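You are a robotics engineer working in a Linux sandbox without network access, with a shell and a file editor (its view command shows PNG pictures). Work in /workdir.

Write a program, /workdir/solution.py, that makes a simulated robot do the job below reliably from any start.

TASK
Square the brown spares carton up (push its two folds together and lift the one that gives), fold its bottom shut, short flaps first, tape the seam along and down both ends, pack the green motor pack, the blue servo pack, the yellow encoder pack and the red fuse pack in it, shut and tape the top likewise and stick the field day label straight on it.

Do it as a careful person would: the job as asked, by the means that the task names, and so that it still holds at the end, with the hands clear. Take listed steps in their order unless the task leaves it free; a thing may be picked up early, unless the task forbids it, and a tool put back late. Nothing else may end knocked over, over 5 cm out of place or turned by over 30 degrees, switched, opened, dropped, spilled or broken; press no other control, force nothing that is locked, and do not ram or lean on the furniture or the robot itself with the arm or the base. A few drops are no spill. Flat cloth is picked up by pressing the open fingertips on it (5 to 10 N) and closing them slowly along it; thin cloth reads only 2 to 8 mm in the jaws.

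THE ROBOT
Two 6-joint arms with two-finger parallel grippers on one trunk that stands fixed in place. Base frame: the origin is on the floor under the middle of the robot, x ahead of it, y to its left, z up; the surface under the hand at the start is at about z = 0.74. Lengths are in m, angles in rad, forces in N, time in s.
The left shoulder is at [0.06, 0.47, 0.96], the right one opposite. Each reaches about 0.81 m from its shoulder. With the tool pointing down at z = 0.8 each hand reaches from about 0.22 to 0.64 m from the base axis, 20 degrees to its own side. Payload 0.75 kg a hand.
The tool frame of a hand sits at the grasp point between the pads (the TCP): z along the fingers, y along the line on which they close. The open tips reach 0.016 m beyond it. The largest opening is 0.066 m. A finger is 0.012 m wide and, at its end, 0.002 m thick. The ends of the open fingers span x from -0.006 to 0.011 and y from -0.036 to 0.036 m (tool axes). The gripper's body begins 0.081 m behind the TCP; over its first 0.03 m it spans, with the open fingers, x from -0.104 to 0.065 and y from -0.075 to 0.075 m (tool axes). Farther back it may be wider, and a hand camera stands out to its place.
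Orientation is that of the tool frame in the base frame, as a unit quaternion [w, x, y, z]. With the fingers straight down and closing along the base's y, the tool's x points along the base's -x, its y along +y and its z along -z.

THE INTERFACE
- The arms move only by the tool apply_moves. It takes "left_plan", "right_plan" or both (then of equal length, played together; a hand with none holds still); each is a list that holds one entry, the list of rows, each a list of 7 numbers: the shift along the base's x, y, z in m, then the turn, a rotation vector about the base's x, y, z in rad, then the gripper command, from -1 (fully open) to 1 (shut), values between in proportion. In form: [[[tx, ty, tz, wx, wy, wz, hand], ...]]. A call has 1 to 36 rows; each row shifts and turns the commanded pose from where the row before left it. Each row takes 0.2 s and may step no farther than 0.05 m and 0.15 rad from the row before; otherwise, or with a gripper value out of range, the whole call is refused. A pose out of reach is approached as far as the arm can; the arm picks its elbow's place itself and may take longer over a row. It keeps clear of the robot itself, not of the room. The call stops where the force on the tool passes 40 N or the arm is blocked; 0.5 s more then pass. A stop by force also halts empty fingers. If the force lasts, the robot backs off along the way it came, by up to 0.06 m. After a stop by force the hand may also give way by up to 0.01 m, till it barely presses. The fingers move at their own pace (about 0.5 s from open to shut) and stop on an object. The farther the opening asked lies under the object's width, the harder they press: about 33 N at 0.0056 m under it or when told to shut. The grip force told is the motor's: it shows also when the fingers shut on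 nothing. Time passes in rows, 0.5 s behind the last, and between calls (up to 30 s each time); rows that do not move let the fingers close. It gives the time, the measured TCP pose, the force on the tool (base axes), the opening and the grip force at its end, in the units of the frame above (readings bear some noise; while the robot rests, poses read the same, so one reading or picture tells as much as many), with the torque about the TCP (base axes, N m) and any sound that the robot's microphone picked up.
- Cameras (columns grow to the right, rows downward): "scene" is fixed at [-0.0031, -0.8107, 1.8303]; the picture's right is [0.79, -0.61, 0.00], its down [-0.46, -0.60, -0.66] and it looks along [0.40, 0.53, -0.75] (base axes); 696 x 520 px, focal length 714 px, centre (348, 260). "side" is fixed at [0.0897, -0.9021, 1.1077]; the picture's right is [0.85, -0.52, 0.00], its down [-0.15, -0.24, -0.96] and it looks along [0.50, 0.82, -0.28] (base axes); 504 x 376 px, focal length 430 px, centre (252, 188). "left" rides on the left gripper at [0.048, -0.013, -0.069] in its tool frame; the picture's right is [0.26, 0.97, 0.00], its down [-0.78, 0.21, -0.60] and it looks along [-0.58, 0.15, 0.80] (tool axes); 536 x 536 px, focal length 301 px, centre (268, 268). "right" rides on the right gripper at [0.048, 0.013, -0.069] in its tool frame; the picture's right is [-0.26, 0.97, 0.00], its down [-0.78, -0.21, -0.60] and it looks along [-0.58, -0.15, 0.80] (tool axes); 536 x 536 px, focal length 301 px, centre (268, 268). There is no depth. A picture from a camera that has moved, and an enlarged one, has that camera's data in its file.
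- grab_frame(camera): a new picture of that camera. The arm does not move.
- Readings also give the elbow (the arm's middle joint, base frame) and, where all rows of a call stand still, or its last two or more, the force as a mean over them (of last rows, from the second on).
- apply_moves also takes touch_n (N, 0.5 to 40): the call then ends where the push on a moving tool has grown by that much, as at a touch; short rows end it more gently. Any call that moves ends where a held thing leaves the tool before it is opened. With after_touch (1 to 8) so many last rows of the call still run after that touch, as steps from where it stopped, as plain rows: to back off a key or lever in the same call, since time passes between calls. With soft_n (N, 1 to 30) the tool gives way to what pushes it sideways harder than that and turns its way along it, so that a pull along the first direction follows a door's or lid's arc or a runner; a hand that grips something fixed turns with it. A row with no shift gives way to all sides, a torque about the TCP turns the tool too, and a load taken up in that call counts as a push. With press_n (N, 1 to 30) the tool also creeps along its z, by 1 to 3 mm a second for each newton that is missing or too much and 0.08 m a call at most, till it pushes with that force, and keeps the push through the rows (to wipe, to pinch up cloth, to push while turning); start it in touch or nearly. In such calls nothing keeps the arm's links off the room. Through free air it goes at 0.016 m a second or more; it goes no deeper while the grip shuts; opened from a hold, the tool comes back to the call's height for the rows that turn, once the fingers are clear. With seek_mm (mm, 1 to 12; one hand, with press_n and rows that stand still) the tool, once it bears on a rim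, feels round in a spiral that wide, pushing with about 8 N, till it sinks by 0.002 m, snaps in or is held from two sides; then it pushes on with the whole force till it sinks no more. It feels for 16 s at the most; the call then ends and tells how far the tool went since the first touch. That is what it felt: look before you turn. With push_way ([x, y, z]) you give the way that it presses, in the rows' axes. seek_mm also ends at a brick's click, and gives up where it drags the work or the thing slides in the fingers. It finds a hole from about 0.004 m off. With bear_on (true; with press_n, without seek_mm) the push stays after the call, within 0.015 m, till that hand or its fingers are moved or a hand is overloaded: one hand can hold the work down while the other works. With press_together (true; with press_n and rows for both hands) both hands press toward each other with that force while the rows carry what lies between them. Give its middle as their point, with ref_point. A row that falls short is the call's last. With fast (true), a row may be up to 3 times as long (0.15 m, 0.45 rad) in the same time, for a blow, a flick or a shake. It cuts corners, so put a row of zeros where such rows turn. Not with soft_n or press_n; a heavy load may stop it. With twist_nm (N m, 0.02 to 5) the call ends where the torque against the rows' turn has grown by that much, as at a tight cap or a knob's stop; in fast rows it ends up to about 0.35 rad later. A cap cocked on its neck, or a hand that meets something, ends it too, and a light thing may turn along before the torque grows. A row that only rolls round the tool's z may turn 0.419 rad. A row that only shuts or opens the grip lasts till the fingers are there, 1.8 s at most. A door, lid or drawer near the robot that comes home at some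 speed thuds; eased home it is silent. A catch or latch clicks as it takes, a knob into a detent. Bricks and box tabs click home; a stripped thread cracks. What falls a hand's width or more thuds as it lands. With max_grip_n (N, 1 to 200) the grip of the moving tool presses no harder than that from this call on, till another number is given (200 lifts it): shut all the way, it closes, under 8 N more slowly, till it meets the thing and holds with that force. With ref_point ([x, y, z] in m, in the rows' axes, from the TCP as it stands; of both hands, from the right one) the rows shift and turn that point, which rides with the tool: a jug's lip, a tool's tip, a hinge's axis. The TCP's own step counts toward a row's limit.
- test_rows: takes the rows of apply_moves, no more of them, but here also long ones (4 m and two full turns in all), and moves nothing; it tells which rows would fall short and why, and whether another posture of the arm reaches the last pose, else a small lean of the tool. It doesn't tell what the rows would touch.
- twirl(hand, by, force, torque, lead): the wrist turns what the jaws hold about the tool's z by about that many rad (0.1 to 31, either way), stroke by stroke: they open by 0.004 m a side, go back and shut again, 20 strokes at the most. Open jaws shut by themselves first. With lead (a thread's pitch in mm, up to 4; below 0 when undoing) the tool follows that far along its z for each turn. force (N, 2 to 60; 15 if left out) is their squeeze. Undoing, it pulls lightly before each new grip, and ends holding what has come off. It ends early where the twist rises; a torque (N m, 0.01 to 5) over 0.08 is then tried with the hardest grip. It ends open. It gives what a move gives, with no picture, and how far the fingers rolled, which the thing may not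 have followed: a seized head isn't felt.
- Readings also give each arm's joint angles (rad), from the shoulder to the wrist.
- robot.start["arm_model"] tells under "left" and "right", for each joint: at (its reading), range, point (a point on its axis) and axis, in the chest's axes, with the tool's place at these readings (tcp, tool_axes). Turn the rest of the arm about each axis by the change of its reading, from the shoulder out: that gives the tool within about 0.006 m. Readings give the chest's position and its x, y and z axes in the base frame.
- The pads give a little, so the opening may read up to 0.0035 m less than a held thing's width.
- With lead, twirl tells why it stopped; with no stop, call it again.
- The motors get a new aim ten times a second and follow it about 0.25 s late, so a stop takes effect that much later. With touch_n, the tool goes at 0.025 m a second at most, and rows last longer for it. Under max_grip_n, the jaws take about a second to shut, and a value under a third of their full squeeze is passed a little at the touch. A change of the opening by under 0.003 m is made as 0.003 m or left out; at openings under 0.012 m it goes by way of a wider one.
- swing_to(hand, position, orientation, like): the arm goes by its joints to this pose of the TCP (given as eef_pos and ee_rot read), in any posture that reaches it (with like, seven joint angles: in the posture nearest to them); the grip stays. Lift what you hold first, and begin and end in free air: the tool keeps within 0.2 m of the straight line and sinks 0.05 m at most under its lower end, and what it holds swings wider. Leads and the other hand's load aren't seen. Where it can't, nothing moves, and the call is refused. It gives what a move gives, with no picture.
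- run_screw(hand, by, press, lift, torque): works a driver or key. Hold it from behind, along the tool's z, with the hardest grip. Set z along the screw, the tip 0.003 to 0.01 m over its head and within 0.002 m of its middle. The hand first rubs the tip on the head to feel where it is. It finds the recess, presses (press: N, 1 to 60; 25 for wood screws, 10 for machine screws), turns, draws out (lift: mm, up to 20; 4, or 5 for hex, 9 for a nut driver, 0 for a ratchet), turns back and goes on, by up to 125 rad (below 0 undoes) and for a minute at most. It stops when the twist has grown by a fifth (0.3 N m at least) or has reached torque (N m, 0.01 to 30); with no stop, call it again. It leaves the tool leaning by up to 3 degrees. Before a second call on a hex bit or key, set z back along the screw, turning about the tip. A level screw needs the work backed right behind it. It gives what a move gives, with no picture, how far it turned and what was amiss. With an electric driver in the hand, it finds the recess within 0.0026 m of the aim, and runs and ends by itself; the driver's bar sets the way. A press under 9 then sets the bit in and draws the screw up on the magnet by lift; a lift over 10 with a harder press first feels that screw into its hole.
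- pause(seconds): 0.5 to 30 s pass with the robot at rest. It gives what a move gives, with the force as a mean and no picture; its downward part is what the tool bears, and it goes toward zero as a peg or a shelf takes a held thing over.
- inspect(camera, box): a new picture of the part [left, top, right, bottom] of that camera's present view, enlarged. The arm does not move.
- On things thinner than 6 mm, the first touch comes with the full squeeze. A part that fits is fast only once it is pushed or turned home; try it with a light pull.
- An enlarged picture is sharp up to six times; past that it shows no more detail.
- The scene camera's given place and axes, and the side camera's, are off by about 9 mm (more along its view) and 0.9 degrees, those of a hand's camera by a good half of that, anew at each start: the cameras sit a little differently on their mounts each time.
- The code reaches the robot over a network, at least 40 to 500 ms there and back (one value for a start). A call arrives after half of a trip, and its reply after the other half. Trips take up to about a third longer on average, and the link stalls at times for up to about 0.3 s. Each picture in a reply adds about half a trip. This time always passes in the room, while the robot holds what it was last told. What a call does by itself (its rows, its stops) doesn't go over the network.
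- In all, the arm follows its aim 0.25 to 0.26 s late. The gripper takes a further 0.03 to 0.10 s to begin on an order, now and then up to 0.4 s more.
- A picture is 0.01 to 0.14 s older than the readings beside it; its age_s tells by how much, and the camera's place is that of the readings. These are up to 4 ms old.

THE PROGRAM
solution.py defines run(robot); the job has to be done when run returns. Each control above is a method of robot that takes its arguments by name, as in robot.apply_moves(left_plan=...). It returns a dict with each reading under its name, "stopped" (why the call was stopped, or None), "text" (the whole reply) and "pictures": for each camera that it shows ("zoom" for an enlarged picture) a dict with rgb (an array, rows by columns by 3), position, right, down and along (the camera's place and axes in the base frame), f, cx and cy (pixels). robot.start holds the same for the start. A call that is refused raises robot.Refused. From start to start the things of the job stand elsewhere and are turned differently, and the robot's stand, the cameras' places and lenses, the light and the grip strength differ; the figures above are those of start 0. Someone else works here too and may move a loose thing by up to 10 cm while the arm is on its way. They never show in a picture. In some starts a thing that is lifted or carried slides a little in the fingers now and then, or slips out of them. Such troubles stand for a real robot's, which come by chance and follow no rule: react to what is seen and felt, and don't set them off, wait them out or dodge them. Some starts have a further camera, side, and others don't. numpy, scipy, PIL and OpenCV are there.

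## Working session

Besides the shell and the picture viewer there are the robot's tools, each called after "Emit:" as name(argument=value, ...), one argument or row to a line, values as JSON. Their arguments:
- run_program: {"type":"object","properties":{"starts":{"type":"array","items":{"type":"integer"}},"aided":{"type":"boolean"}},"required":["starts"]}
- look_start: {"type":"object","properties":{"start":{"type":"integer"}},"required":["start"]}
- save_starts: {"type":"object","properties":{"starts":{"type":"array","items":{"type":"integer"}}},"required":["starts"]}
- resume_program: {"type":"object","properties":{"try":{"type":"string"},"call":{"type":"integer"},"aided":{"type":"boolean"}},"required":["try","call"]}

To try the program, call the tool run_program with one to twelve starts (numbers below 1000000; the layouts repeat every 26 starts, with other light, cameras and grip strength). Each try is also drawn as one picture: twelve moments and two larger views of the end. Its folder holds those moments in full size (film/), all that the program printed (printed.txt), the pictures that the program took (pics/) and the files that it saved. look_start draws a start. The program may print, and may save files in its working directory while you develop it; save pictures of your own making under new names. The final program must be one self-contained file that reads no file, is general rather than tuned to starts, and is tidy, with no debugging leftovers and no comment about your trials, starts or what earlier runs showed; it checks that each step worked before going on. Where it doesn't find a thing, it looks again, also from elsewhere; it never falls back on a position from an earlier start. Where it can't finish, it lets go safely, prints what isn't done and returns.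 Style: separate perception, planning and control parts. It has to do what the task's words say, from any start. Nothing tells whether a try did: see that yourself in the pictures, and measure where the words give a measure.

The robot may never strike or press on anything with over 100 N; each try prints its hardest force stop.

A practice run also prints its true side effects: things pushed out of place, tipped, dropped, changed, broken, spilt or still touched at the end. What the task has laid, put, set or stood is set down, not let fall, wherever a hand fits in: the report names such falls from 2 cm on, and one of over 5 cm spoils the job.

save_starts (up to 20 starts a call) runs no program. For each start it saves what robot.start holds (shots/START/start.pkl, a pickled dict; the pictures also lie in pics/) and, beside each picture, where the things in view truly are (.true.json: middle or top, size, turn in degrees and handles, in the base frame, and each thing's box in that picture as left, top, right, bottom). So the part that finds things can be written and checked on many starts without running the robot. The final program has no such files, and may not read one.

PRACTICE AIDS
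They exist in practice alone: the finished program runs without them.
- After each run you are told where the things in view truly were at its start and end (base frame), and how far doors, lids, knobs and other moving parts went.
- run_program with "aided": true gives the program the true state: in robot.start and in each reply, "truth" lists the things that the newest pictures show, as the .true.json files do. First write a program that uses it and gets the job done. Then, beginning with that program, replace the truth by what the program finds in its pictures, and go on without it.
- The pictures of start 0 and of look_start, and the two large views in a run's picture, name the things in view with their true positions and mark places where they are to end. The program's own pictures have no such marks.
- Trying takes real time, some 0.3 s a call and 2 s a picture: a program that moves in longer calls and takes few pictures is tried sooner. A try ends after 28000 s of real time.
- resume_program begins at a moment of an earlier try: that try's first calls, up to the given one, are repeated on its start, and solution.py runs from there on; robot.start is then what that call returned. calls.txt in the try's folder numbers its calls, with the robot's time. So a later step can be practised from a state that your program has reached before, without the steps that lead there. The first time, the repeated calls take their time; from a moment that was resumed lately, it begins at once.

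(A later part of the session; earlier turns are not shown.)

```bash
cd /workdir && cat src/b_things.py src/y_dev.py; cat exp/full.py; cat lg.sh
```

```text
# ======================================================================
# The things of the job
# ======================================================================

TABLE = 0.74


class Block:
    """A box with its middle at a pose."""

    SIGNS = np.array(list(itertools.product((-0.5, 0.5), repeat=3)))

    def __init__(self, pose, size):
        self.pose, self.size = pose, np.array(size, float)

    @classmethod
    def spanning(cls, frame, *ranges):
        return cls(frame * Pose(np.mean(ranges, 1)), np.ptp(ranges, 1))

    def corners(self):
        return self.pose(self.SIGNS * self.size)

    def blocks(self):
        return [self]

    def pieces(self):
        return [self.corners()]

    def surface(self):
        """Points all over its faces."""
        steps = np.stack(np.meshgrid(*(np.linspace(-0.5, 0.5, 2 + int(s / 0.035)) for s in self.size)), -1)
        return self.pose(steps[np.abs(steps).max(-1) == 0.5] * self.size)

    def spun(self, quarters):
        """The same box, with its frame turned about z."""
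        return Block(self.pose * flat_pose(0, 0, 0, quarters * math.pi / 2), self.size[[quarters % 2, 1 - quarters % 2, 2]])

    def distance(self, points):
        """How far points are outside the box; negative inside."""
        beyond = np.abs(self.pose.inv()(points)) - self.size / 2
        return np.linalg.norm(np.maximum(beyond, 0), axis=-1) + np.minimum(beyond.max(-1), 0)


def standing_on(level, size, x, y, yaw):
    return Block(flat_pose(x, y, level + size[2] / 2, yaw), size)


def drum(frame, x, y, radius, low, high):
    """Points round an upright cylinder."""
    return frame([vec(x, y, z) + radius * heading(k * math.pi / 12) for k in range(24) for z in (low, high)])


PACKS = {"green": (0.096, 0.042, 0.040), "blue": (0.062, 0.046, 0.034),
         "yellow": (0.054, 0.048, 0.038), "red": (0.066, 0.038, 0.024)}

# The carton: its walls between the creases, and its flaps. The short flaps hinge a little nearer the middle.
LONG, SHORT, TALL, FLAP, BOARD = 0.22, 0.15, 0.102, 0.075, 0.0035
INSET, FLOOR = 0.004, 2 * BOARD
STAY = 0.6  # the part of a bend that stays in a crease
FLAT = 0.03  # the angle of the short walls as it comes
END, SIDE = LONG / 2 + BOARD, SHORT / 2 + BOARD  # from the standing carton's middle to its outer faces


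class Sleeve:
    """The lying carton, with its short walls raised by an angle.

    Its frame is on the table under the long wall that lies on it: x runs to the fold that lifts, y to the top end.
    """

    def __init__(self, frame, angle=FLAT):
        self.frame, self.angle = frame, angle
        self.rise = SHORT * vec(math.cos(angle), 0, math.sin(angle))
        self.middle = frame * Pose(X * self.rise[0] / 2)

    @classmethod
    def flat(cls, x, y, yaw):
        return cls(flat_pose(x, y, TABLE, yaw) * Pose(-X * SHORT / 2))

    def pieces(self):
        """The corners of its walls and of its flaps."""
        half = LONG / 2 + BOARD * math.sin(self.angle)
        return [self.frame([vec(x, y, z) + k * self.rise for x in (-length, length) for y in (-width, width)
                            for z in (0, 2 * BOARD + 0.001) for k in (0, 1)])
                for length, width in ((half, TALL / 2), (half - 0.003, TALL / 2 + FLAP - 0.001))]

    def blocks(self):
        across = (-TALL / 2 - FLAP, TALL / 2 + FLAP)
        return ([Block.spanning(self.frame * Pose(k * self.rise), (-END, END), across, (0, 2 * BOARD)) for k in (0, 1)]
                + [Block.spanning(self.frame * Pose((x, 0, BOARD), turn(Y, -self.angle)), (0, SHORT), across, (-BOARD, BOARD))
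                   for x in (-LONG / 2, LONG / 2)])


SHORT_FLAPS, LONG_FLAPS = slice(0, 2), slice(2, 4)


class Carton:
    """The standing carton. Its frame is on the table under its middle: x across the seam, y along it.

    The upper flaps' angles (0 upright, a quarter turn shut) are those at +y, -y, +x and -x.
    """

    def __init__(self, frame, inverted, flaps):
        self.frame, self.inverted, self.flaps = frame, inverted, np.array(flaps, float)
        self.hinge = TALL + (FLAP if inverted else BOARD / 2)
        self.top = self.hinge + BOARD / 2

    def moved(self, frame):
        return Carton(frame, self.inverted, self.flaps)

    def folded(self, *degrees):
        return Carton(self.frame, self.inverted, np.radians(degrees))

    def holds(self, block):
        return bool(self.blocks()[0].distance(block.pose.p) < 0)

    def blocks(self):
        """Its body, and its upper flaps."""
        parts = [Block.spanning(self.frame, (-SIDE, SIDE), (-END, END), (0, self.hinge))]
        for k, angle in enumerate(self.flaps):
            reach, width, height = (END, SHORT, self.hinge - INSET) if k < 2 else (SIDE, LONG, self.hinge)
            hinge = (self.frame * flat_pose(0, 0, height, rad((90, -90, 0, 180)[k]))
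                     * Pose((reach - BOARD / 2, 0, 0), turn(Y, -angle)))
            parts.append(Block.spanning(hinge, (-BOARD / 2, BOARD / 2), (-width / 2, width / 2), (0, FLAP)))
        return parts

    def pieces(self):
        return [block.corners() for block in self.blocks()]


# The tape gun in its own frame, as it lies: x from the handle to the roller, z up along the roll's axis.
GUN_LEVEL = 0.029
GUN_WEIGHT, GUN_BALANCE = 4.5, vec(0.025, 0.005, 0)
GUN_HUB = vec(0.0345, 0.008, 0)
GUN_ROLLER, ROLLER_RADIUS = vec(0.1415, -0.0505, 0), 0.012

# How it can rest on the table: as it should, upside down, on its roll, and on its roller.
GUN_RESTS = [Pose(Z * height, turn(Y, -rad(pitch)) @ turn(X, rad(roll))) * Pose(-GUN_HUB)
             for height, pitch, roll in ((GUN_LEVEL, 0, 0), (GUN_LEVEL, 0, 180), (0.054, 21, -90), (0.057, 7, 90))]


class Gun:
    def __init__(self, frame):
        self.frame = frame
        self.handle = Block.spanning(frame, (-0.153, -0.027), (-0.0265, -0.008), (-0.017, 0.017))
        self.up = round(frame.R[2, 2])  # 1 as it should lie, 0 on edge, -1 upside down

    def roll(self):
        """The roll of tape; upside down, the part that the side plate leaves in view."""
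        points = drum(Pose(), *GUN_HUB[:2], 0.054, -0.024, 0.024)
        return self.frame(points[(points[:, 1] > 0.02) | (self.up >= 0)])

    def blocks(self):
        return [self.handle, Block.spanning(self.frame, (-0.03, 0.088), (-0.046, 0.062), (-0.029, 0.029)),
                Block.spanning(self.frame, (0.08, 0.154), (-0.063, -0.02), (-0.029, 0.029))]

    def pieces(self):
        """Its red parts."""
        return [drum(self.frame, *GUN_HUB[:2], 0.0365, 0.026, 0.027), self.handle.corners()]


# The label in its own frame: x runs from its free end to the end that sticks on the feeder.
LABEL = (0.093, 0.062, 0.0)
FEEDER_HEIGHT = 0.075


class Feeder:
    def __init__(self, frame):
        self.frame = frame  # that of the label which it offers

    def blocks(self):
        return [Block.spanning(self.frame, (-0.022, 0.096), (-0.045, 0.045), (-FEEDER_HEIGHT, 0)),
                Block.spanning(self.frame, (-LABEL[0] / 2, 0), (-LABEL[1] / 2, LABEL[1] / 2), (-0.035, 0))]

    def pieces(self):
        return [Block(self.frame, LABEL).corners()]


# Each thing has blocks, which cover it, and convex pieces, which show in its colour.
COLOURS = {**{name: name for name in PACKS}, "carton": "brown", "gun": "red", "feeder": "white"}
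TITLES = {**{name: name + " pack" for name in PACKS}, "carton": "carton", "gun": "tape gun", "feeder": "label"}


def middle(thing):
    return np.concatenate(thing.pieces()).mean(0)


# ---------------------------------------------------------------- development helpers
import pickle, json, os, glob, io, time, traceback
np.set_printoptions(precision=3, suppress=True, linewidth=170)
_G = globals()


class _P(pickle.Pickler):
    def persistent_id(self, o):
        if isinstance(o, type) and _G.get(o.__name__) is o and o.__module__ == Pose.__module__: return o.__name__
        if isinstance(o, Tap): return '@robot'


def dumps(o):
    b = io.BytesIO(); _P(b).dump(o); return b.getvalue()


def loads(b, robot=None):
    class U(pickle.Unpickler):
        def persistent_load(self, k): return robot if k == '@robot' else _G[k]
    return U(io.BytesIO(b)).load()


class Tap:
    """Wraps the robot; logs every call and keeps the newest truth."""
    def __init__(self, robot):
        self._r = robot; self.start = robot.start; self.Refused = robot.Refused
        self.truth = {}; self.n = 0; self.k = 0; self.job = None; self.last = robot.start; self.log = open('log.txt', 'w')
        self._take(robot.start)
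    def _take(self, r):
        self.fresh = set()
        for t in r.get('truth') or []:
            k = t['name'].replace('brown spares ', ''); self.truth[k] = t; self.fresh.add(k)
        if 'left_eef_pos' in r: self.last = r
    def say(self, *a):
        self.log.write('# ' + ' '.join(str(x) for x in a) + '\n'); self.log.flush()
    def __getattr__(self, name):
        f = getattr(self._r, name)
        def call(**k):
            try: r = f(**k)
            except self.Refused as e:
                self.say('REFUSED', name, e); raise
            self.n += 1; self._take(r)
            o = {a: b for a, b in k.items() if not a.endswith('_plan') and a not in ('position', 'orientation', 'like')}
            n = [(a[0], len(b[0])) for a, b in k.items() if a.endswith('_plan')]
            who = [f.name for f in traceback.extract_stack()[:-1] if f.name not in ('play', 'go', 'run', '<module>', 'call', 'wrapped')][-3:]
            s = '%d %s %s%s t=%s %s' % (self.n, name[:5], n or '', o or '', self.last.get('time_s'), '/'.join(who))
            if r.get('stopped'): s += ' STOP=' + str(r['stopped'])
            if 'left_eef_pos' in r and name != 'grab_frame':
                for h in SIDES:
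                    if self.job and (h + '_plan' in k or k.get('hand') == h or name == 'pause'):
                        a = self.job.rig[h]; q = np.array(r[h + '_joint angles'])[a.model.used] + a.offsets; m = a.model.chain(q)[0]
                        s += ' |%s p%s e%s f%s g%.0f' % (h[0], m.p, ((m.p - a.aim.p) * 1000).round().astype(int), np.round(r[h + '_ft_force']).astype(int), 1000 * r[h + '_finger_gap'])
                extra = [l for l in r['text'].split('\n') if not l.startswith(('time_s', 'left_', 'right_', 'chest', 'truth', 'left joints', 'right joints', 'stops so far')) and l.strip()]
                if extra: s += ' || ' + '; '.join(extra)[:400]
            self.log.write(s + '\n'); self.log.flush()
            return r
        return call


def snap(tap, name, cam='scene', centre=None, size=0.5):
    """Saves a picture, enlarged about a point if one is given."""
    if centre is None:
        p = tap.grab_frame(camera=cam)['pictures'][cam]
    else:
        c = tap.cams[cam]; d = np.array(centre) - c['position']; z = d @ c['along']
        u, v = c['cx'] + c['f'] * (d @ c['right']) / z, c['cy'] + c['f'] * (d @ c['down']) / z
        W, H = 2 * c['cx'], 2 * c['cy']; w = min(W, c['f'] * size / z) / 2; h = w * H / W
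        u = min(max(u, w), W - w); v = min(max(v, h), H - h)
        p = tap.inspect(camera=cam, box=[int(u - w), int(v - h), int(u + w), int(v + h)])['pictures']['zoom']
    im = np.ascontiguousarray(p['rgb'][..., ::-1]); im = (255 * (im / 255.) ** 0.75).astype(np.uint8)
    cv2.putText(im, name, (5, 20), 0, 0.7, (0, 255, 255), 2)
    cv2.imwrite('s_%03d_%s.png' % (tap.n, name), im)
    return p


fp = lambda F: '(%.3f %.3f %.1f)' % (*F.p[:2], math.degrees(F.yaw))


def describe(t):
    if isinstance(t, Sleeve): return 'sleeve%s %.0f' % (fp(t.frame), math.degrees(t.angle))
    if isinstance(t, Carton): return 'carton%s %s %s' % (fp(t.frame), 'inv' if t.inverted else 'up', np.degrees(t.flaps).round())
    if isinstance(t, Block): return 'block%s h%.3f' % (fp(t.pose), t.size[2])
    return 'None' if t is None else fp(t.frame) + (' up%d z%s' % (t.up, t.frame.R[:, 1].round(1)) if isinstance(t, Gun) else '')


def true_carton(tap):
    T = tap.truth; s = ''
    if 'carton inside' in tap.fresh: s += ' in %s y%s t%s' % (T['carton inside']['top'], T['carton inside']['yaw'], T['carton inside'].get('tilt'))
    for k in sorted(T):
        if 'now' in T[k] and k in tap.fresh: s += ' %s=%d' % (''.join(w[0] for w in k.split()[1:3]), T[k]['now'])
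    return s


def gunstate(job, tap, tag=''):
    """In-hand error of the gun from truth."""
    a = job.rig['right']; tap.grab_frame(camera='right'); t = tap.truth['red tape gun']; G = a.pose * job.in_hand[1].grip.inv()
    c, h = G.inv()(np.array(t['centre'])), G.inv()(np.array(t['handles'][0])); d = c - h
    tap.say(tag, 'gun c', (c * 1000).round(), 'pitch %.1f pry %.1f' % (math.degrees(math.atan2(d[2], d[0])), math.degrees(math.atan2(d[1], d[0]) - math.atan2(0.0173, 0.0937))), '' if 'red tape gun' in tap.fresh else 'stale')


def ends(job, tap):
    """Close pictures of both ends of the carton."""
    c = job.carton
    for side in SIDES:
        way = SIGN[side] * c.frame.R[:, 1]; target = c.frame((0, SIGN[side] * END, c.top - 0.02))
        opts = [(0.01 * abs(sl - 55) + 0.005 * abs(a), Move({side: [watching(target, turn(Z, rad(a)) @ way, 0.24, sl)]}, MAX_GAP)) for sl in (35, 45, 55, 65) for a in (0, 20, -20, 40, -40)]
        job.hands.begin(choose(opts, job.planner.margins, 'look')); snap(tap, 'end', side)


def after(job, name, extra):
    """Runs extra() after each call of a Job method."""
    f = getattr(Job, name)
    def g(self, *a):
        r = f(self, *a); extra(); return r
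    setattr(Job, name, g)


def dev_run(robot, until=None, hook=None, state=None):
    tap = Tap(robot); first = 0
    if isinstance(state, dict): state = state[int(os.getcwd().split('start')[-1])]
    if state:
        fn, = glob.glob('/workdir/runs/%s_start*/state_*_%s.pkl' % tuple(state.split(':'))) if '_' not in state else glob.glob('/workdir/runs/%s/state_*_%s.pkl' % tuple(state.split(':')))
        first, job, tap.cams, tap.n, truth, last = loads(open(fn, 'rb').read(), tap); tap.truth = {**truth, **tap.truth}; tap.last = last
        if not hasattr(job.planner.world, 'packed'): job.planner.world.packed = job.packed; first = first - (first > 4) - (first > 13)
    else:
        tap.cams = {c: {k: v for k, v in p.items() if k != 'rgb'} for c, p in robot.start['pictures'].items()}; job = Job(tap)
    tap.job = job; _G['TAP'] = tap

    def logged(name):
        f = _G[name]
        def wrapped(sights, *a):
            if 'pack' in name: tap.say('levels', a[1:])  if a[1:] else None
            t0 = time.process_time(); r = f(sights, *a)
            tap.say(name, a[0] if a and isinstance(a[0], str) else '', describe(r) if not isinstance(r, Pose) else (r.p, np.degrees(to_rotvec(r.R))), '%.1fs' % (time.process_time() - t0),
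                    ('TRUE' + true_carton(tap)) if 'carton' in name or 'sleeve' in name else '')
            if len(sights) < (20 if 'gun' in name else 8): open('f_%03d_%s.pkl' % (tap.n, name), 'wb').write(dumps(([(s.view, job.eyes.gains[s.view.camera]) for s in sights], a, r)))
            return r
        _G[name] = wrapped
    for name in [n for n in _G if n.startswith('find_')]: logged(name)
    init = Trouble.__init__
    def trouble(self, *a):
        Exception.__init__(self, *a)
        if 'choose' not in [f.name for f in traceback.extract_stack()[-2:]]: tap.say('TROUBLE', *a)
    Trouble.__init__ = trouble
    now = [first]
    def dump():
        last = {k: v for k, v in tap.last.items() if k in ('time_s',)}
        open('state_%02d_%d.pkl' % (now[0], tap.n), 'wb').write(dumps((now[0], job, tap.cams, tap.n, tap.truth, last)))
    approach = Job.approach
    def dumping(self, *a):
        if not glob.glob('state_*_%d.pkl' % tap.n): dump()
        return approach(self, *a)
    Job.approach = dumping
    if hook and hook(job, tap): return job
    for i, (words, step) in enumerate(job.steps()):
        if i < first: continue
        now[0] = i
        for f in glob.glob('state_*_%d.pkl' % tap.n): os.remove(f)
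        dump()
        if i == until: print('until', tap.n, tap.last['time_s']); return job
        tap.say('STEP', i, words, tap.n)
        if not job.attempt(words, step): print('FAILED at', i, tap.n); return job
    print('done', tap.n, tap.last['time_s'])
    return job
def hook(job,tap):
    after(job,'meet',lambda: tap.say('met',describe(job.carton),job.rig['right'].force))
    for n in ('bend','finish','carry'): after(job,n,lambda: snap(tap,'c','scene',job.carton.frame((0,0,0.1)),0.5))
    f=Scout.look_at_end
    def g(self,side):
        s=f(self,side); cv2.imwrite('s_%03d_end.png'%tap.n,s.view.rgb[...,::-1]); return s
    Scout.look_at_end=g
    r=Job.recover; n=[0]
    def rec(self):
        snap(tap,'fail','scene'); n[0]+=1
        if n[0]>5: raise SystemExit
        r(self)
    Job.recover=rec
def run(robot):
    try: dev_run(robot, hook=hook)
    except SystemExit: pass
#!/bin/bash
# lg.sh run_start first last : compact log between call numbers
awk -v a=${2:-0} -v b=${3:-99999} '/^[0-9]/{n=$1} n>=a && n<=b' /workdir/runs/$1/log.txt | grep -v "grab_" | grep -v "${4:-travel/swing}" | sed -E "s/ apply \[[^]]*\]//; s/ +/ /g; s/\[ /[/g; s/ \]/]/g; s/([^0-9])0\.([0-9])/\1.\2/g; s/ t=([0-9]+)\.[0-9]/ \1s/; s/the commanded pose is now the measured one//; s/\(the readings are from after the stop\)//" | cut -c1-${W:-200}
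```

```bash
cd /workdir && for s in 10 13 14 16 12; do echo "=== $s"; grep "^#" runs/095_start$s/log.txt | awk '/STEP 4/{p=1} /STEP 6/{p=0} p' | cut -c1-230 | head -14; done
```

```text
=== 10
# STEP 4 folding its bottom shut 220
# find_carton  carton(0.409 -0.136 37.9) inv [ 0. -1. -1. -5.] 0.1s TRUE in [0.403, -0.13, 0.911] y-53.0 tNone bb=0 bt=1 bw=94 fb=0 lb=0 lt=0 lw=85 rb=0 rw=85
# find_carton  carton(0.401 -0.144 30.1) inv [-10.   0. -16. -12.] 0.2s TRUE in [0.397, -0.143, 0.911] y-60.0 tNone bb=-13 bt=0 bw=87 fb=-9 lb=0 lt=0 lw=92 rb=0 rw=92
# TROUBLE a flap jams
# find_carton  carton(0.431 -0.194 26.7) inv [ 24.  69. -18. -12.] 0.2s TRUE in [0.425, -0.189, 0.911] y-63.0 tNone bb=-13 bw=91 fb=-9 ft=0 lb=77 lt=0 lw=88 rb=70 rw=88
# find_carton  carton(0.410 -0.141 39.2) inv [ 24.  69. -15. -10.] 0.1s TRUE in [0.404, -0.134, 0.911] y-50.0 tNone bb=-13 bw=94 fb=-9 ft=0 lb=76 lt=0 lw=85 rb=70 rw=85
# find_carton  carton(0.404 -0.145 35.4) inv [ 22.  69. -16. -13.] 0.2s TRUE in [0.4, -0.143, 0.911] y-55.0 tNone bb=-15 bw=89 fb=-11 ft=0 lb=76 lt=0 lw=90 rb=70 rw=90
# find_carton  carton(0.404 -0.142 35.3) inv [ 90.  90. -17. -15.] 0.2s TRUE in [0.4, -0.14, 0.911] y-55.0 tNone bb=-15 bw=89 fb=-11 ft=0 lb=94 lt=0 lw=90 rb=93 rw=90
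# TROUBLE a flap jams
# find_carton  carton(0.429 -0.133 45.9) inv [90. 90. 13. 36.] 0.3s TRUE in [0.426, -0.133, 0.911] y-45.0 tNone bb=14 bw=87 fb=39 ft=0 lb=94 lt=0 lw=92 rb=93 rw=92
# find_carton  carton(0.429 -0.133 45.9) inv [90. 74. 13. 36.] 0.1s TRUE in [0.426, -0.133, 0.911] y-45.0 tNone bb=14 bw=87 fb=39 ft=0 lb=94 lt=0 lw=92 rb=93 rw=92
# find_carton  carton(0.430 -0.134 45.9) inv [48. 73. 13. 36.] 0.2s TRUE in [0.426, -0.133, 0.911] y-45.0 tNone bb=14 bw=87 fb=39 ft=0 lb=94 lt=0 lw=92 rb=93 rw=92
=== 13
# STEP 4 folding its bottom shut 272
# find_carton  carton(0.405 -0.139 37.1) inv [ 1.  1. -1. -2.] 0.2s TRUE in [0.397, -0.131, 0.911] y-54.0 tNone bb=0 bt=0 bw=93 fb=0 lb=0 lt=0 lw=86 rb=0 rw=86
# find_carton  carton(0.394 -0.146 31.4) inv [-10.   2. -14.  -4.] 0.2s TRUE in [0.388, -0.142, 0.911] y-59.0 tNone bb=-13 bt=0 bw=87 fb=-9 lb=0 lt=0 lw=92 rb=0 rw=92
# find_carton  carton(0.394 -0.141 32.0) inv [ 90.  90. -14. -11.] 0.2s TRUE in [0.388, -0.139, 0.911] y-58.0 tNone bb=-13 bw=89 fb=-9 ft=0 lb=94 lt=0 lw=90 rb=94 rw=90
# TROUBLE a flap jams
# find_carton  carton(0.416 -0.132 39.4) inv [90. 90. 12. 37.] 0.2s TRUE in [0.41, -0.129, 0.911] y-50.0 tNone bb=13 bw=88 fb=36 ft=0 lb=94 lt=0 lw=91 rb=93 rw=91
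# find_carton  carton(0.421 -0.126 43.0) inv [ 90.  90. -17. -11.] 0.2s TRUE in [0.412, -0.119, 0.911] y-47.0 tNone bb=-16 bw=92 fb=-10 ft=0 lb=93 lt=0 lw=87 rb=93 rw=87
# find_carton  carton(0.437 -0.121 37.0) inv [ 90.  90. -18. -10.] 0.2s TRUE in [0.429, -0.113, 0.911] y-52.0 tNone bb=-16 bw=92 fb=-9 ft=0 lb=93 lt=0 lw=87 rb=93 rw=87
# find_carton  carton(0.412 -0.136 37.9) inv [ 90.  90. -17. -10.] 0.2s TRUE in [0.403, -0.127, 0.911] y-52.0 tNone bb=-16 bw=92 fb=-9 ft=0 lb=93 lt=0 lw=87 rb=93 rw=87
# TROUBLE a flap jams
# find_carton  carton(0.424 -0.148 39.0) inv [ 90.  90. -15. -13.] 0.2s TRUE in [0.413, -0.143, 0.911] y-52.0 tNone bb=-16 bw=92 fb=-9 ft=0 lb=94 lt=0 lw=87 rb=94 rw=87
# find_carton  carton(0.415 -0.134 37.9) inv [ 90.  90. -17.  -9.] 0.1s TRUE in [0.406, -0.126, 0.911] y-52.0 tNone bb=-16 bw=92 fb=-9 ft=0 lb=94 lt=0 lw=87 rb=93 rw=87
# find_carton  carton(0.418 -0.130 39.6) inv [ 90.  90. -16. -11.] 0.2s TRUE in [0.408, -0.123, 0.911] y-51.0 tNone bb=-16 bw=92 fb=-10 ft=0 lb=94 lt=0 lw=87 rb=93 rw=87
# find_carton  carton(0.416 -0.127 41.3) inv [ 90.  90. -17. -12.] 0.1s TRUE in [0.409, -0.122, 0.911] y-50.0 tNone bb=-16 bw=89 fb=-9 ft=0 lb=95 lt=0 lw=90 rb=103 rw=90
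=== 14
# STEP 4 folding its bottom shut 268
# find_carton  carton(0.407 -0.138 37.3) inv [-6.  5. -1. -3.] 0.2s TRUE in [0.405, -0.126, 0.911] y-53.0 tNone bb=0 bw=92 fb=0 ft=0 lb=0 lt=0 lw=87 rb=0 rw=87
# find_carton  carton(0.399 -0.144 31.6) inv [-10.   6. -13.   4.] 0.3s TRUE in [0.397, -0.139, 0.911] y-60.0 tNone bb=-13 bt=0 bw=86 fb=-9 lb=0 lt=0 lw=93 rb=0 rw=93
# find_carton  carton(0.396 -0.141 31.0) inv [ 90.  90. -13. -12.] 0.2s TRUE in [0.398, -0.137, 0.911] y-59.0 tNone bb=-13 bw=88 fb=-9 ft=0 lb=94 lt=0 lw=91 rb=94 rw=91
# TROUBLE a flap jams
# find_carton  carton(0.421 -0.136 40.4) inv [90. 90. 13. 38.] 0.2s TRUE in [0.423, -0.131, 0.911] y-49.0 tNone bb=14 bw=87 fb=40 ft=0 lb=94 lt=0 lw=92 rb=93 rw=92
# find_carton  carton(0.410 -0.130 37.9) inv [90. 90. 12. 41.] 0.2s TRUE in [0.411, -0.122, 0.911] y-51.0 tNone bb=14 bw=92 fb=40 ft=0 lb=94 lt=0 lw=87 rb=93 rw=87
# find_carton  carton(0.413 -0.129 37.6) inv [ 90.  90. -13. -11.] 0.2s TRUE in [0.412, -0.122, 0.911] y-52.0 tNone bb=-14 bw=90 fb=-7 ft=1 lb=94 lt=0 lw=89 rb=93 rw=89
# find_carton  carton(0.415 -0.126 38.2) inv [ 90.  90. -13.  -8.] 0.1s TRUE in [0.413, -0.12, 0.911] y-52.0 tNone bb=-14 bw=89 fb=-7 ft=0 lb=94 lt=0 lw=90 rb=94 rw=90
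# TROUBLE a flap jams
# find_carton  carton(0.418 -0.139 47.5) inv [90. 90. 16. 57.] 0.2s TRUE in [0.419, -0.134, 0.911] y-40.0 tNone bb=16 bw=88 fb=52 ft=1 lb=94 lt=0 lw=91 rb=94 rw=91
# find_carton  carton(0.409 -0.134 38.4) inv [90. 84. 15. 54.] 0.2s TRUE in [0.409, -0.127, 0.911] y-51.0 tNone bb=16 bw=92 fb=51 ft=1 lb=94 lt=0 lw=87 rb=94 rw=87
# TROUBLE a move fell short
# find_carton  carton(0.408 -0.135 38.2) inv [90. 81. 15. 53.] 0.2s TRUE in [0.409, -0.127, 0.911] y-51.0 tNone bb=16 bw=92 fb=51 ft=1 lb=94 lt=0 lw=87 rb=94 rw=87
=== 16
# STEP 4 folding its bottom shut 166
# find_carton  carton(0.432 -0.159 31.7) inv [28.  4. -2. -2.] 0.2s TRUE in [0.428, -0.155, 0.911] y-59.0 tNone bb=0 bw=91 fb=0 ft=0 lb=0 lt=0 lw=88 rb=0 rw=88
# find_carton  carton(0.417 -0.159 23.7) inv [ 21.   4. -15.  -2.] 0.2s TRUE in [0.414, -0.16, 0.911] y-68.0 tNone bb=-13 bw=87 fb=-8 ft=0 lb=0 lt=0 lw=92 rb=0 rw=92
# find_carton  carton(0.415 -0.156 23.4) inv [ 90.  90. -16. -10.] 0.2s TRUE in [0.414, -0.158, 0.911] y-67.0 tNone bb=-13 bw=88 fb=-8 ft=0 lb=93 lt=0 lw=91 rb=93 rw=91
# TROUBLE a flap jams
# find_carton  carton(0.451 -0.129 40.6) inv [90. 90.  8. 23.] 0.2s TRUE in [0.446, -0.126, 0.911] y-50.0 tNone bb=10 bw=92 fb=20 ft=-1 lb=92 lt=0 lw=88 rb=93 rw=88
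# find_carton  carton(0.451 -0.126 41.2) inv [90. 90. 10.  3.] 0.2s TRUE in [0.446, -0.126, 0.911] y-50.0 tNone bb=10 bw=92 fb=20 ft=-1 lb=92 lt=0 lw=88 rb=93 rw=88
# find_carton  carton(0.451 -0.126 42.0) inv [90. 90. 10.  4.] 0.2s TRUE in [0.446, -0.126, 0.911] y-50.0 tNone bb=10 bw=92 fb=20 ft=-1 lb=92 lt=0 lw=88 rb=93 rw=88
# find_carton  carton(0.450 -0.126 40.9) inv [90. 90. 10.  5.] 0.1s TRUE in [0.446, -0.126, 0.911] y-50.0 tNone bb=10 bw=92 fb=20 ft=-1 lb=92 lt=0 lw=88 rb=93 rw=88
=== 12
# STEP 4 folding its bottom shut 190
# find_carton  carton(0.403 -0.139 36.4) inv [26.  2.  1.  3.] 0.2s TRUE in [0.397, -0.131, 0.911] y-53.0 tNone bb=0 bw=93 fb=0 ft=0 lb=0 lt=0 lw=86 rb=0 rw=86
# find_carton  carton(0.398 -0.144 35.0) inv [ 17.   3. -14. -11.] 0.2s TRUE in [0.392, -0.139, 0.911] y-55.0 tNone bb=-15 bt=0 bw=91 fb=-11 lb=0 lt=0 lw=88 rb=0 rw=88
# find_carton  carton(0.396 -0.141 37.3) inv [ 90.  90. -15. -14.] 0.2s TRUE in [0.392, -0.137, 0.911] y-54.0 tNone bb=-15 bw=90 fb=-11 ft=0 lb=94 lt=0 lw=89 rb=93 rw=89
# find_carton  carton(0.402 -0.140 44.3) inv [86. 86. 57. 64.] 0.2s TRUE in [0.397, -0.136, 0.911] y-46.0 tNone bb=53 bw=90 fb=53 ft=0 lb=94 lt=0 lw=89 rb=93 rw=89
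# STEP 5 taping its bottom 267
# find_gun  (0.594 -0.500 0.0) up1 z[0. 1. 0.] 0.3s 
# find_carton  carton(0.410 -0.136 38.4) inv [86. 86. 55. 65.] 0.2s TRUE in [0.404, -0.131, 0.911] y-52.0 tNone bb=52 bw=92 fb=52 ft=0 lb=94 lt=0 lw=87 rb=93 rw=87
# find_held_gun  (0.500 -0.232 -45.2) up0 z[ 0.5 -0.7  0.5] 0.2s 
# met carton(0.412 -0.139 38.4) inv [90. 90. 90. 90.] [ 5.1 -4.1 -4.8]
# met carton(0.417 -0.145 38.4) inv [90. 90. 90. 90.] [-3.2 12.5 -4.2]
# find_carton  carton(0.410 -0.136 39.3) inv [90. 90. 88. 68.] 0.2s TRUE in [0.404, -0.132, 0.911] y-51.0 tNone bb=90 bw=92 fb=90 ft=1 lb=94 lt=0 lw=87 rb=93 rw=87
```

```bash
cd /workdir && diff <(sed -n '/^def on_flap/,/^def holding_flaps/p' src_085/e_moves.py) <(sed -n '/^def on_flap/,/^def holding_flaps/p' src/e_moves.py); diff <(sed -n '/def bend/,/def take_gun/p' src_085/j_job.py) <(sed -n '/def bend/,/# ---- the tape/p' src/j_job.py); for s in 0 1 2 3 4 5 6 7 9; do echo "=== $s"; grep "^#" runs/085_start$s/log.txt | awk '/STEP 4/{p=1} /STEP 5/{p=0} p' | cut -c1-200 | head -8; done
```

```text
34c34,37
<     """Folds a long flap down: the left hand the far one, the right hand the near one."""
---
>     """Folds a long flap down: the left hand the far one, the right hand the near one.
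> 
>     The leaning fingers cross, so that they meet the flaps' edges right opposite each other and don't turn the carton.
>     """
37c40
<     first = min(math.degrees(carton.flaps[2 + SIDES.index(side)]), 0) - 15
---
>     first = min(math.degrees(carton.flaps[2 + SIDES.index(side)]), 0) - 8
40c43
<         edge, _ = on_flap(carton, way, angle, FLAP, 0, 0.05 - SIGN[side] * 0.012)
---
>         edge, _ = on_flap(carton, way, angle, FLAP, 0, 0.05 - SIGN[side] * CROSS)
42c45
<         return tip_at(R, edge + (0.017 * s + 0.01 * c) * way + (0.006 * s - 0.017 * c) * Z).pushing(
---
>         return tip_at(R, edge + (0.021 * s + 0.01 * c) * way + (0.006 * s - 0.021 * c) * Z).pushing(
45c48
<     start = pose(first).shifted(way * 0.01)
---
>     start = pose(first).shifted(way * 0.014)
47c50
<             + [pose(angle, np.interp(angle, (-50, 30), (0, 6))) for angle in np.linspace(first, 90, 10)]
---
>             + [pose(angle, np.interp(angle - first, (0, 45), (1, 6))) for angle in np.linspace(first, 90, 10)]
50a54,61
> CROSS = 0.018
> 
> 
> def spread_angle(carton):
>     """How far the long flaps are bent outward: for a hand to fit between them, and at the top to reach into the carton."""
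>     return 28 if carton.inverted else 85
> 
> 
52,53c63,64
<     """Bends a long flap outward, so that a hand fits into the carton. The hand keeps high till it is past the short flap."""
<     way = SIGN[side] * carton.frame.R[:, 0]
---
>     """Bends a long flap outward. The hand keeps high till it is past the short flap."""
>     way, widest = SIGN[side] * carton.frame.R[:, 0], spread_angle(carton)
56c67,68
<         point, normal = on_flap(carton, way, -angle, np.interp(angle, (0, 35, 70), (0.056, 0.064, 0.056)), -0.004, 0.065)
---
>         point, normal = on_flap(carton, way, -angle, np.interp(angle, (0, 35, 70), (0.056, 0.061, 0.056)), -0.004,
>                                 0.068 - SIGN[side] * 0.02)
60c72
<     start = pose(-max(math.degrees(carton.flaps[2 + SIDES.index(side)]), 0)).shifted(-way * 0.015)
---
>     start, end = pose(-max(math.degrees(carton.flaps[2 + SIDES.index(side)]), 0)).shifted(-way * 0.015), pose(widest / 2 - 15)
62,63c74,75
<             + [pose(angle, np.interp(angle, (0, 40), (1.5, 6))) for angle in np.linspace(0, 108, 8)]
<             + [pose(70), pose(40), pose(40).shifted(Z * 0.08)])
---
>             + [pose(angle, np.interp(angle, (0, 25), (1.5, 5))) for angle in np.linspace(0, widest, 6)]
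>             + [pose(0.7 * widest), end, end.shifted(Z * 0.08)])
1,3c1,3
<     def bend(self, bending, seconds, rests):
<         """Bend two flaps and hold them for a while; returns the angles of all four as they are then seen to rest."""
<         self.arrange()
---
>     def bend(self, bending, seconds, tolerance, flaps, rest):
>         """Bend two flaps, giving up where they jam, and hold them for a while; returns their angles as they then rest."""
>         self.arrange(1 if self.tries else 1.7)
6c6,9
<         self.rig.go(part(move, 2, -3), 0.045)
---
>         last = len(move.paths["left"]) - 3
>         for k in range(2, last, 2):
>             self.rig.go(part(move, k, min(k + 2, last)), 0.045)
>             self.expect(SIDES, tolerance, "a flap jams")
8,12c11,15
<         self.rig.go(part(move, -3), 0.08)
<         flaps = np.degrees(self.carton.flaps)
<         flaps[slice(0, 2) if bending is folding_short else slice(2, 4)] = rests
<         self.things["carton"] = self.carton.folded(*flaps)
<         return np.degrees(self.scout.locate("carton").flaps)
---
>         self.rig.go(part(move, last), 0.08)
>         angles = np.degrees(self.carton.flaps)
>         angles[flaps] = rest
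>         self.things["carton"] = self.carton.folded(*angles)
>         return np.degrees(self.scout.locate("carton").flaps[flaps])
14,16c17,21
<     def fold_short(self):
<         if self.bend(folding_short, 10, 90)[:2].min() < 60:
<             raise Trouble("a short flap doesn't stay down")
---
>     def spread(self):
>         rest = -STAY * spread_angle(self.carton)
>         if self.scout.locate("carton").flaps[LONG_FLAPS].max() > rad(-30):
>             if self.bend(spreading, 3, 0.03, LONG_FLAPS, rest).max() > rest + 26:
>                 raise Trouble("a long flap doesn't stay out")
18,19c23,27
<     def fold_long(self):
<         if self.bend(folding_long, 8, 52)[2:].min() < 30:
---
>     def fold(self):
>         self.spread()
>         if self.bend(folding_short, 10, 0.018, SHORT_FLAPS, 90).min() < 60:
>             raise Trouble("a short flap doesn't stay down")
>         if self.bend(folding_long, 8, 0.025, LONG_FLAPS, 48).min() < 28:
22,25d29
<     def spread(self):
<         if self.bend(spreading, 3, -60)[2:].max() > -30:
<             raise Trouble("a long flap doesn't stay out")
< 
27,28d30
< 
<     def take_gun(self):
=== 0
# STEP 4 folding its short bottom flaps 188
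# find_carton  carton(0.397 -0.176 33.2) inv [90. 90.  1.  1.] 0.1s TRUE in [0.392, -0.173, 0.911] y-58.0 tNone bb=0 bw=91 fb=0 ft=0 lb=89 lt=0 lw=88 rb=78 rw=88
=== 1
# STEP 4 folding its short bottom flaps 188
# find_carton  carton(0.422 -0.156 38.7) inv [90. 90. -1.  2.] 0.1s TRUE in [0.419, -0.151, 0.911] y-51.0 tNone bb=0 bt=0 bw=92 fb=0 lb=94 lt=0 lw=87 rb=94 rw=87
=== 2
# STEP 4 folding its short bottom flaps 172
# find_carton  carton(0.397 -0.179 32.6) inv [ 90.  90.   0. -16.] 0.2s TRUE in [0.388, -0.172, 0.911] y-59.0 tNone bb=0 bt=-1 bw=92 fb=0 lb=89 lt=0 lw=87 rb=83 rw=87
=== 3
# STEP 4 folding its short bottom flaps 250
# find_carton  carton(0.398 -0.176 32.0) inv [90. 90. -1. -3.] 0.1s TRUE in [0.403, -0.172, 0.911] y-58.0 tNone bb=0 bt=0 bw=91 fb=0 lb=91 lt=0 lw=89 rb=94 rw=89
=== 4
# STEP 4 folding its short bottom flaps 244
# find_carton  carton(0.406 -0.175 31.4) inv [90. 90. -2. -3.] 0.1s TRUE in [0.399, -0.172, 0.911] y-60.0 tNone bb=-1 bt=1 bw=91 fb=0 lb=89 lt=0 lw=88 rb=93 rw=88
=== 5
# STEP 4 folding its short bottom flaps 226
# find_carton  carton(0.392 -0.182 35.2) inv [90. 90. -1.  0.] 0.1s TRUE in [0.389, -0.176, 0.911] y-56.0 tNone bb=0 bw=92 fb=1 ft=1 lb=88 lt=0 lw=87 rb=84 rw=87
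=== 6
# STEP 4 folding its short bottom flaps 215
# find_carton  carton(0.389 -0.177 30.6) inv [90. 90. -1. -2.] 0.1s TRUE in [0.381, -0.169, 0.911] y-59.0 tNone bb=-1 bt=0 bw=92 fb=0 lb=98 lt=0 lw=87 rb=98 rw=87
=== 7
# STEP 4 folding its short bottom flaps 194
# find_carton  carton(0.394 -0.178 34.6) inv [ 90.  90.  -2. -17.] 0.2s TRUE in [0.389, -0.176, 0.911] y-57.0 tNone bb=-1 bw=92 fb=1 ft=0 lb=94 lt=0 lw=87 rb=95 rw=87
=== 9
# STEP 4 folding its short bottom flaps 227
# find_carton  carton(0.388 -0.177 33.2) inv [90. 90. -2. -3.] 0.1s TRUE in [0.384, -0.177, 0.911] y-58.0 tNone bb=0 bt=0 bw=92 fb=0 lb=89 lt=0 lw=87 rb=87 rw=87
```

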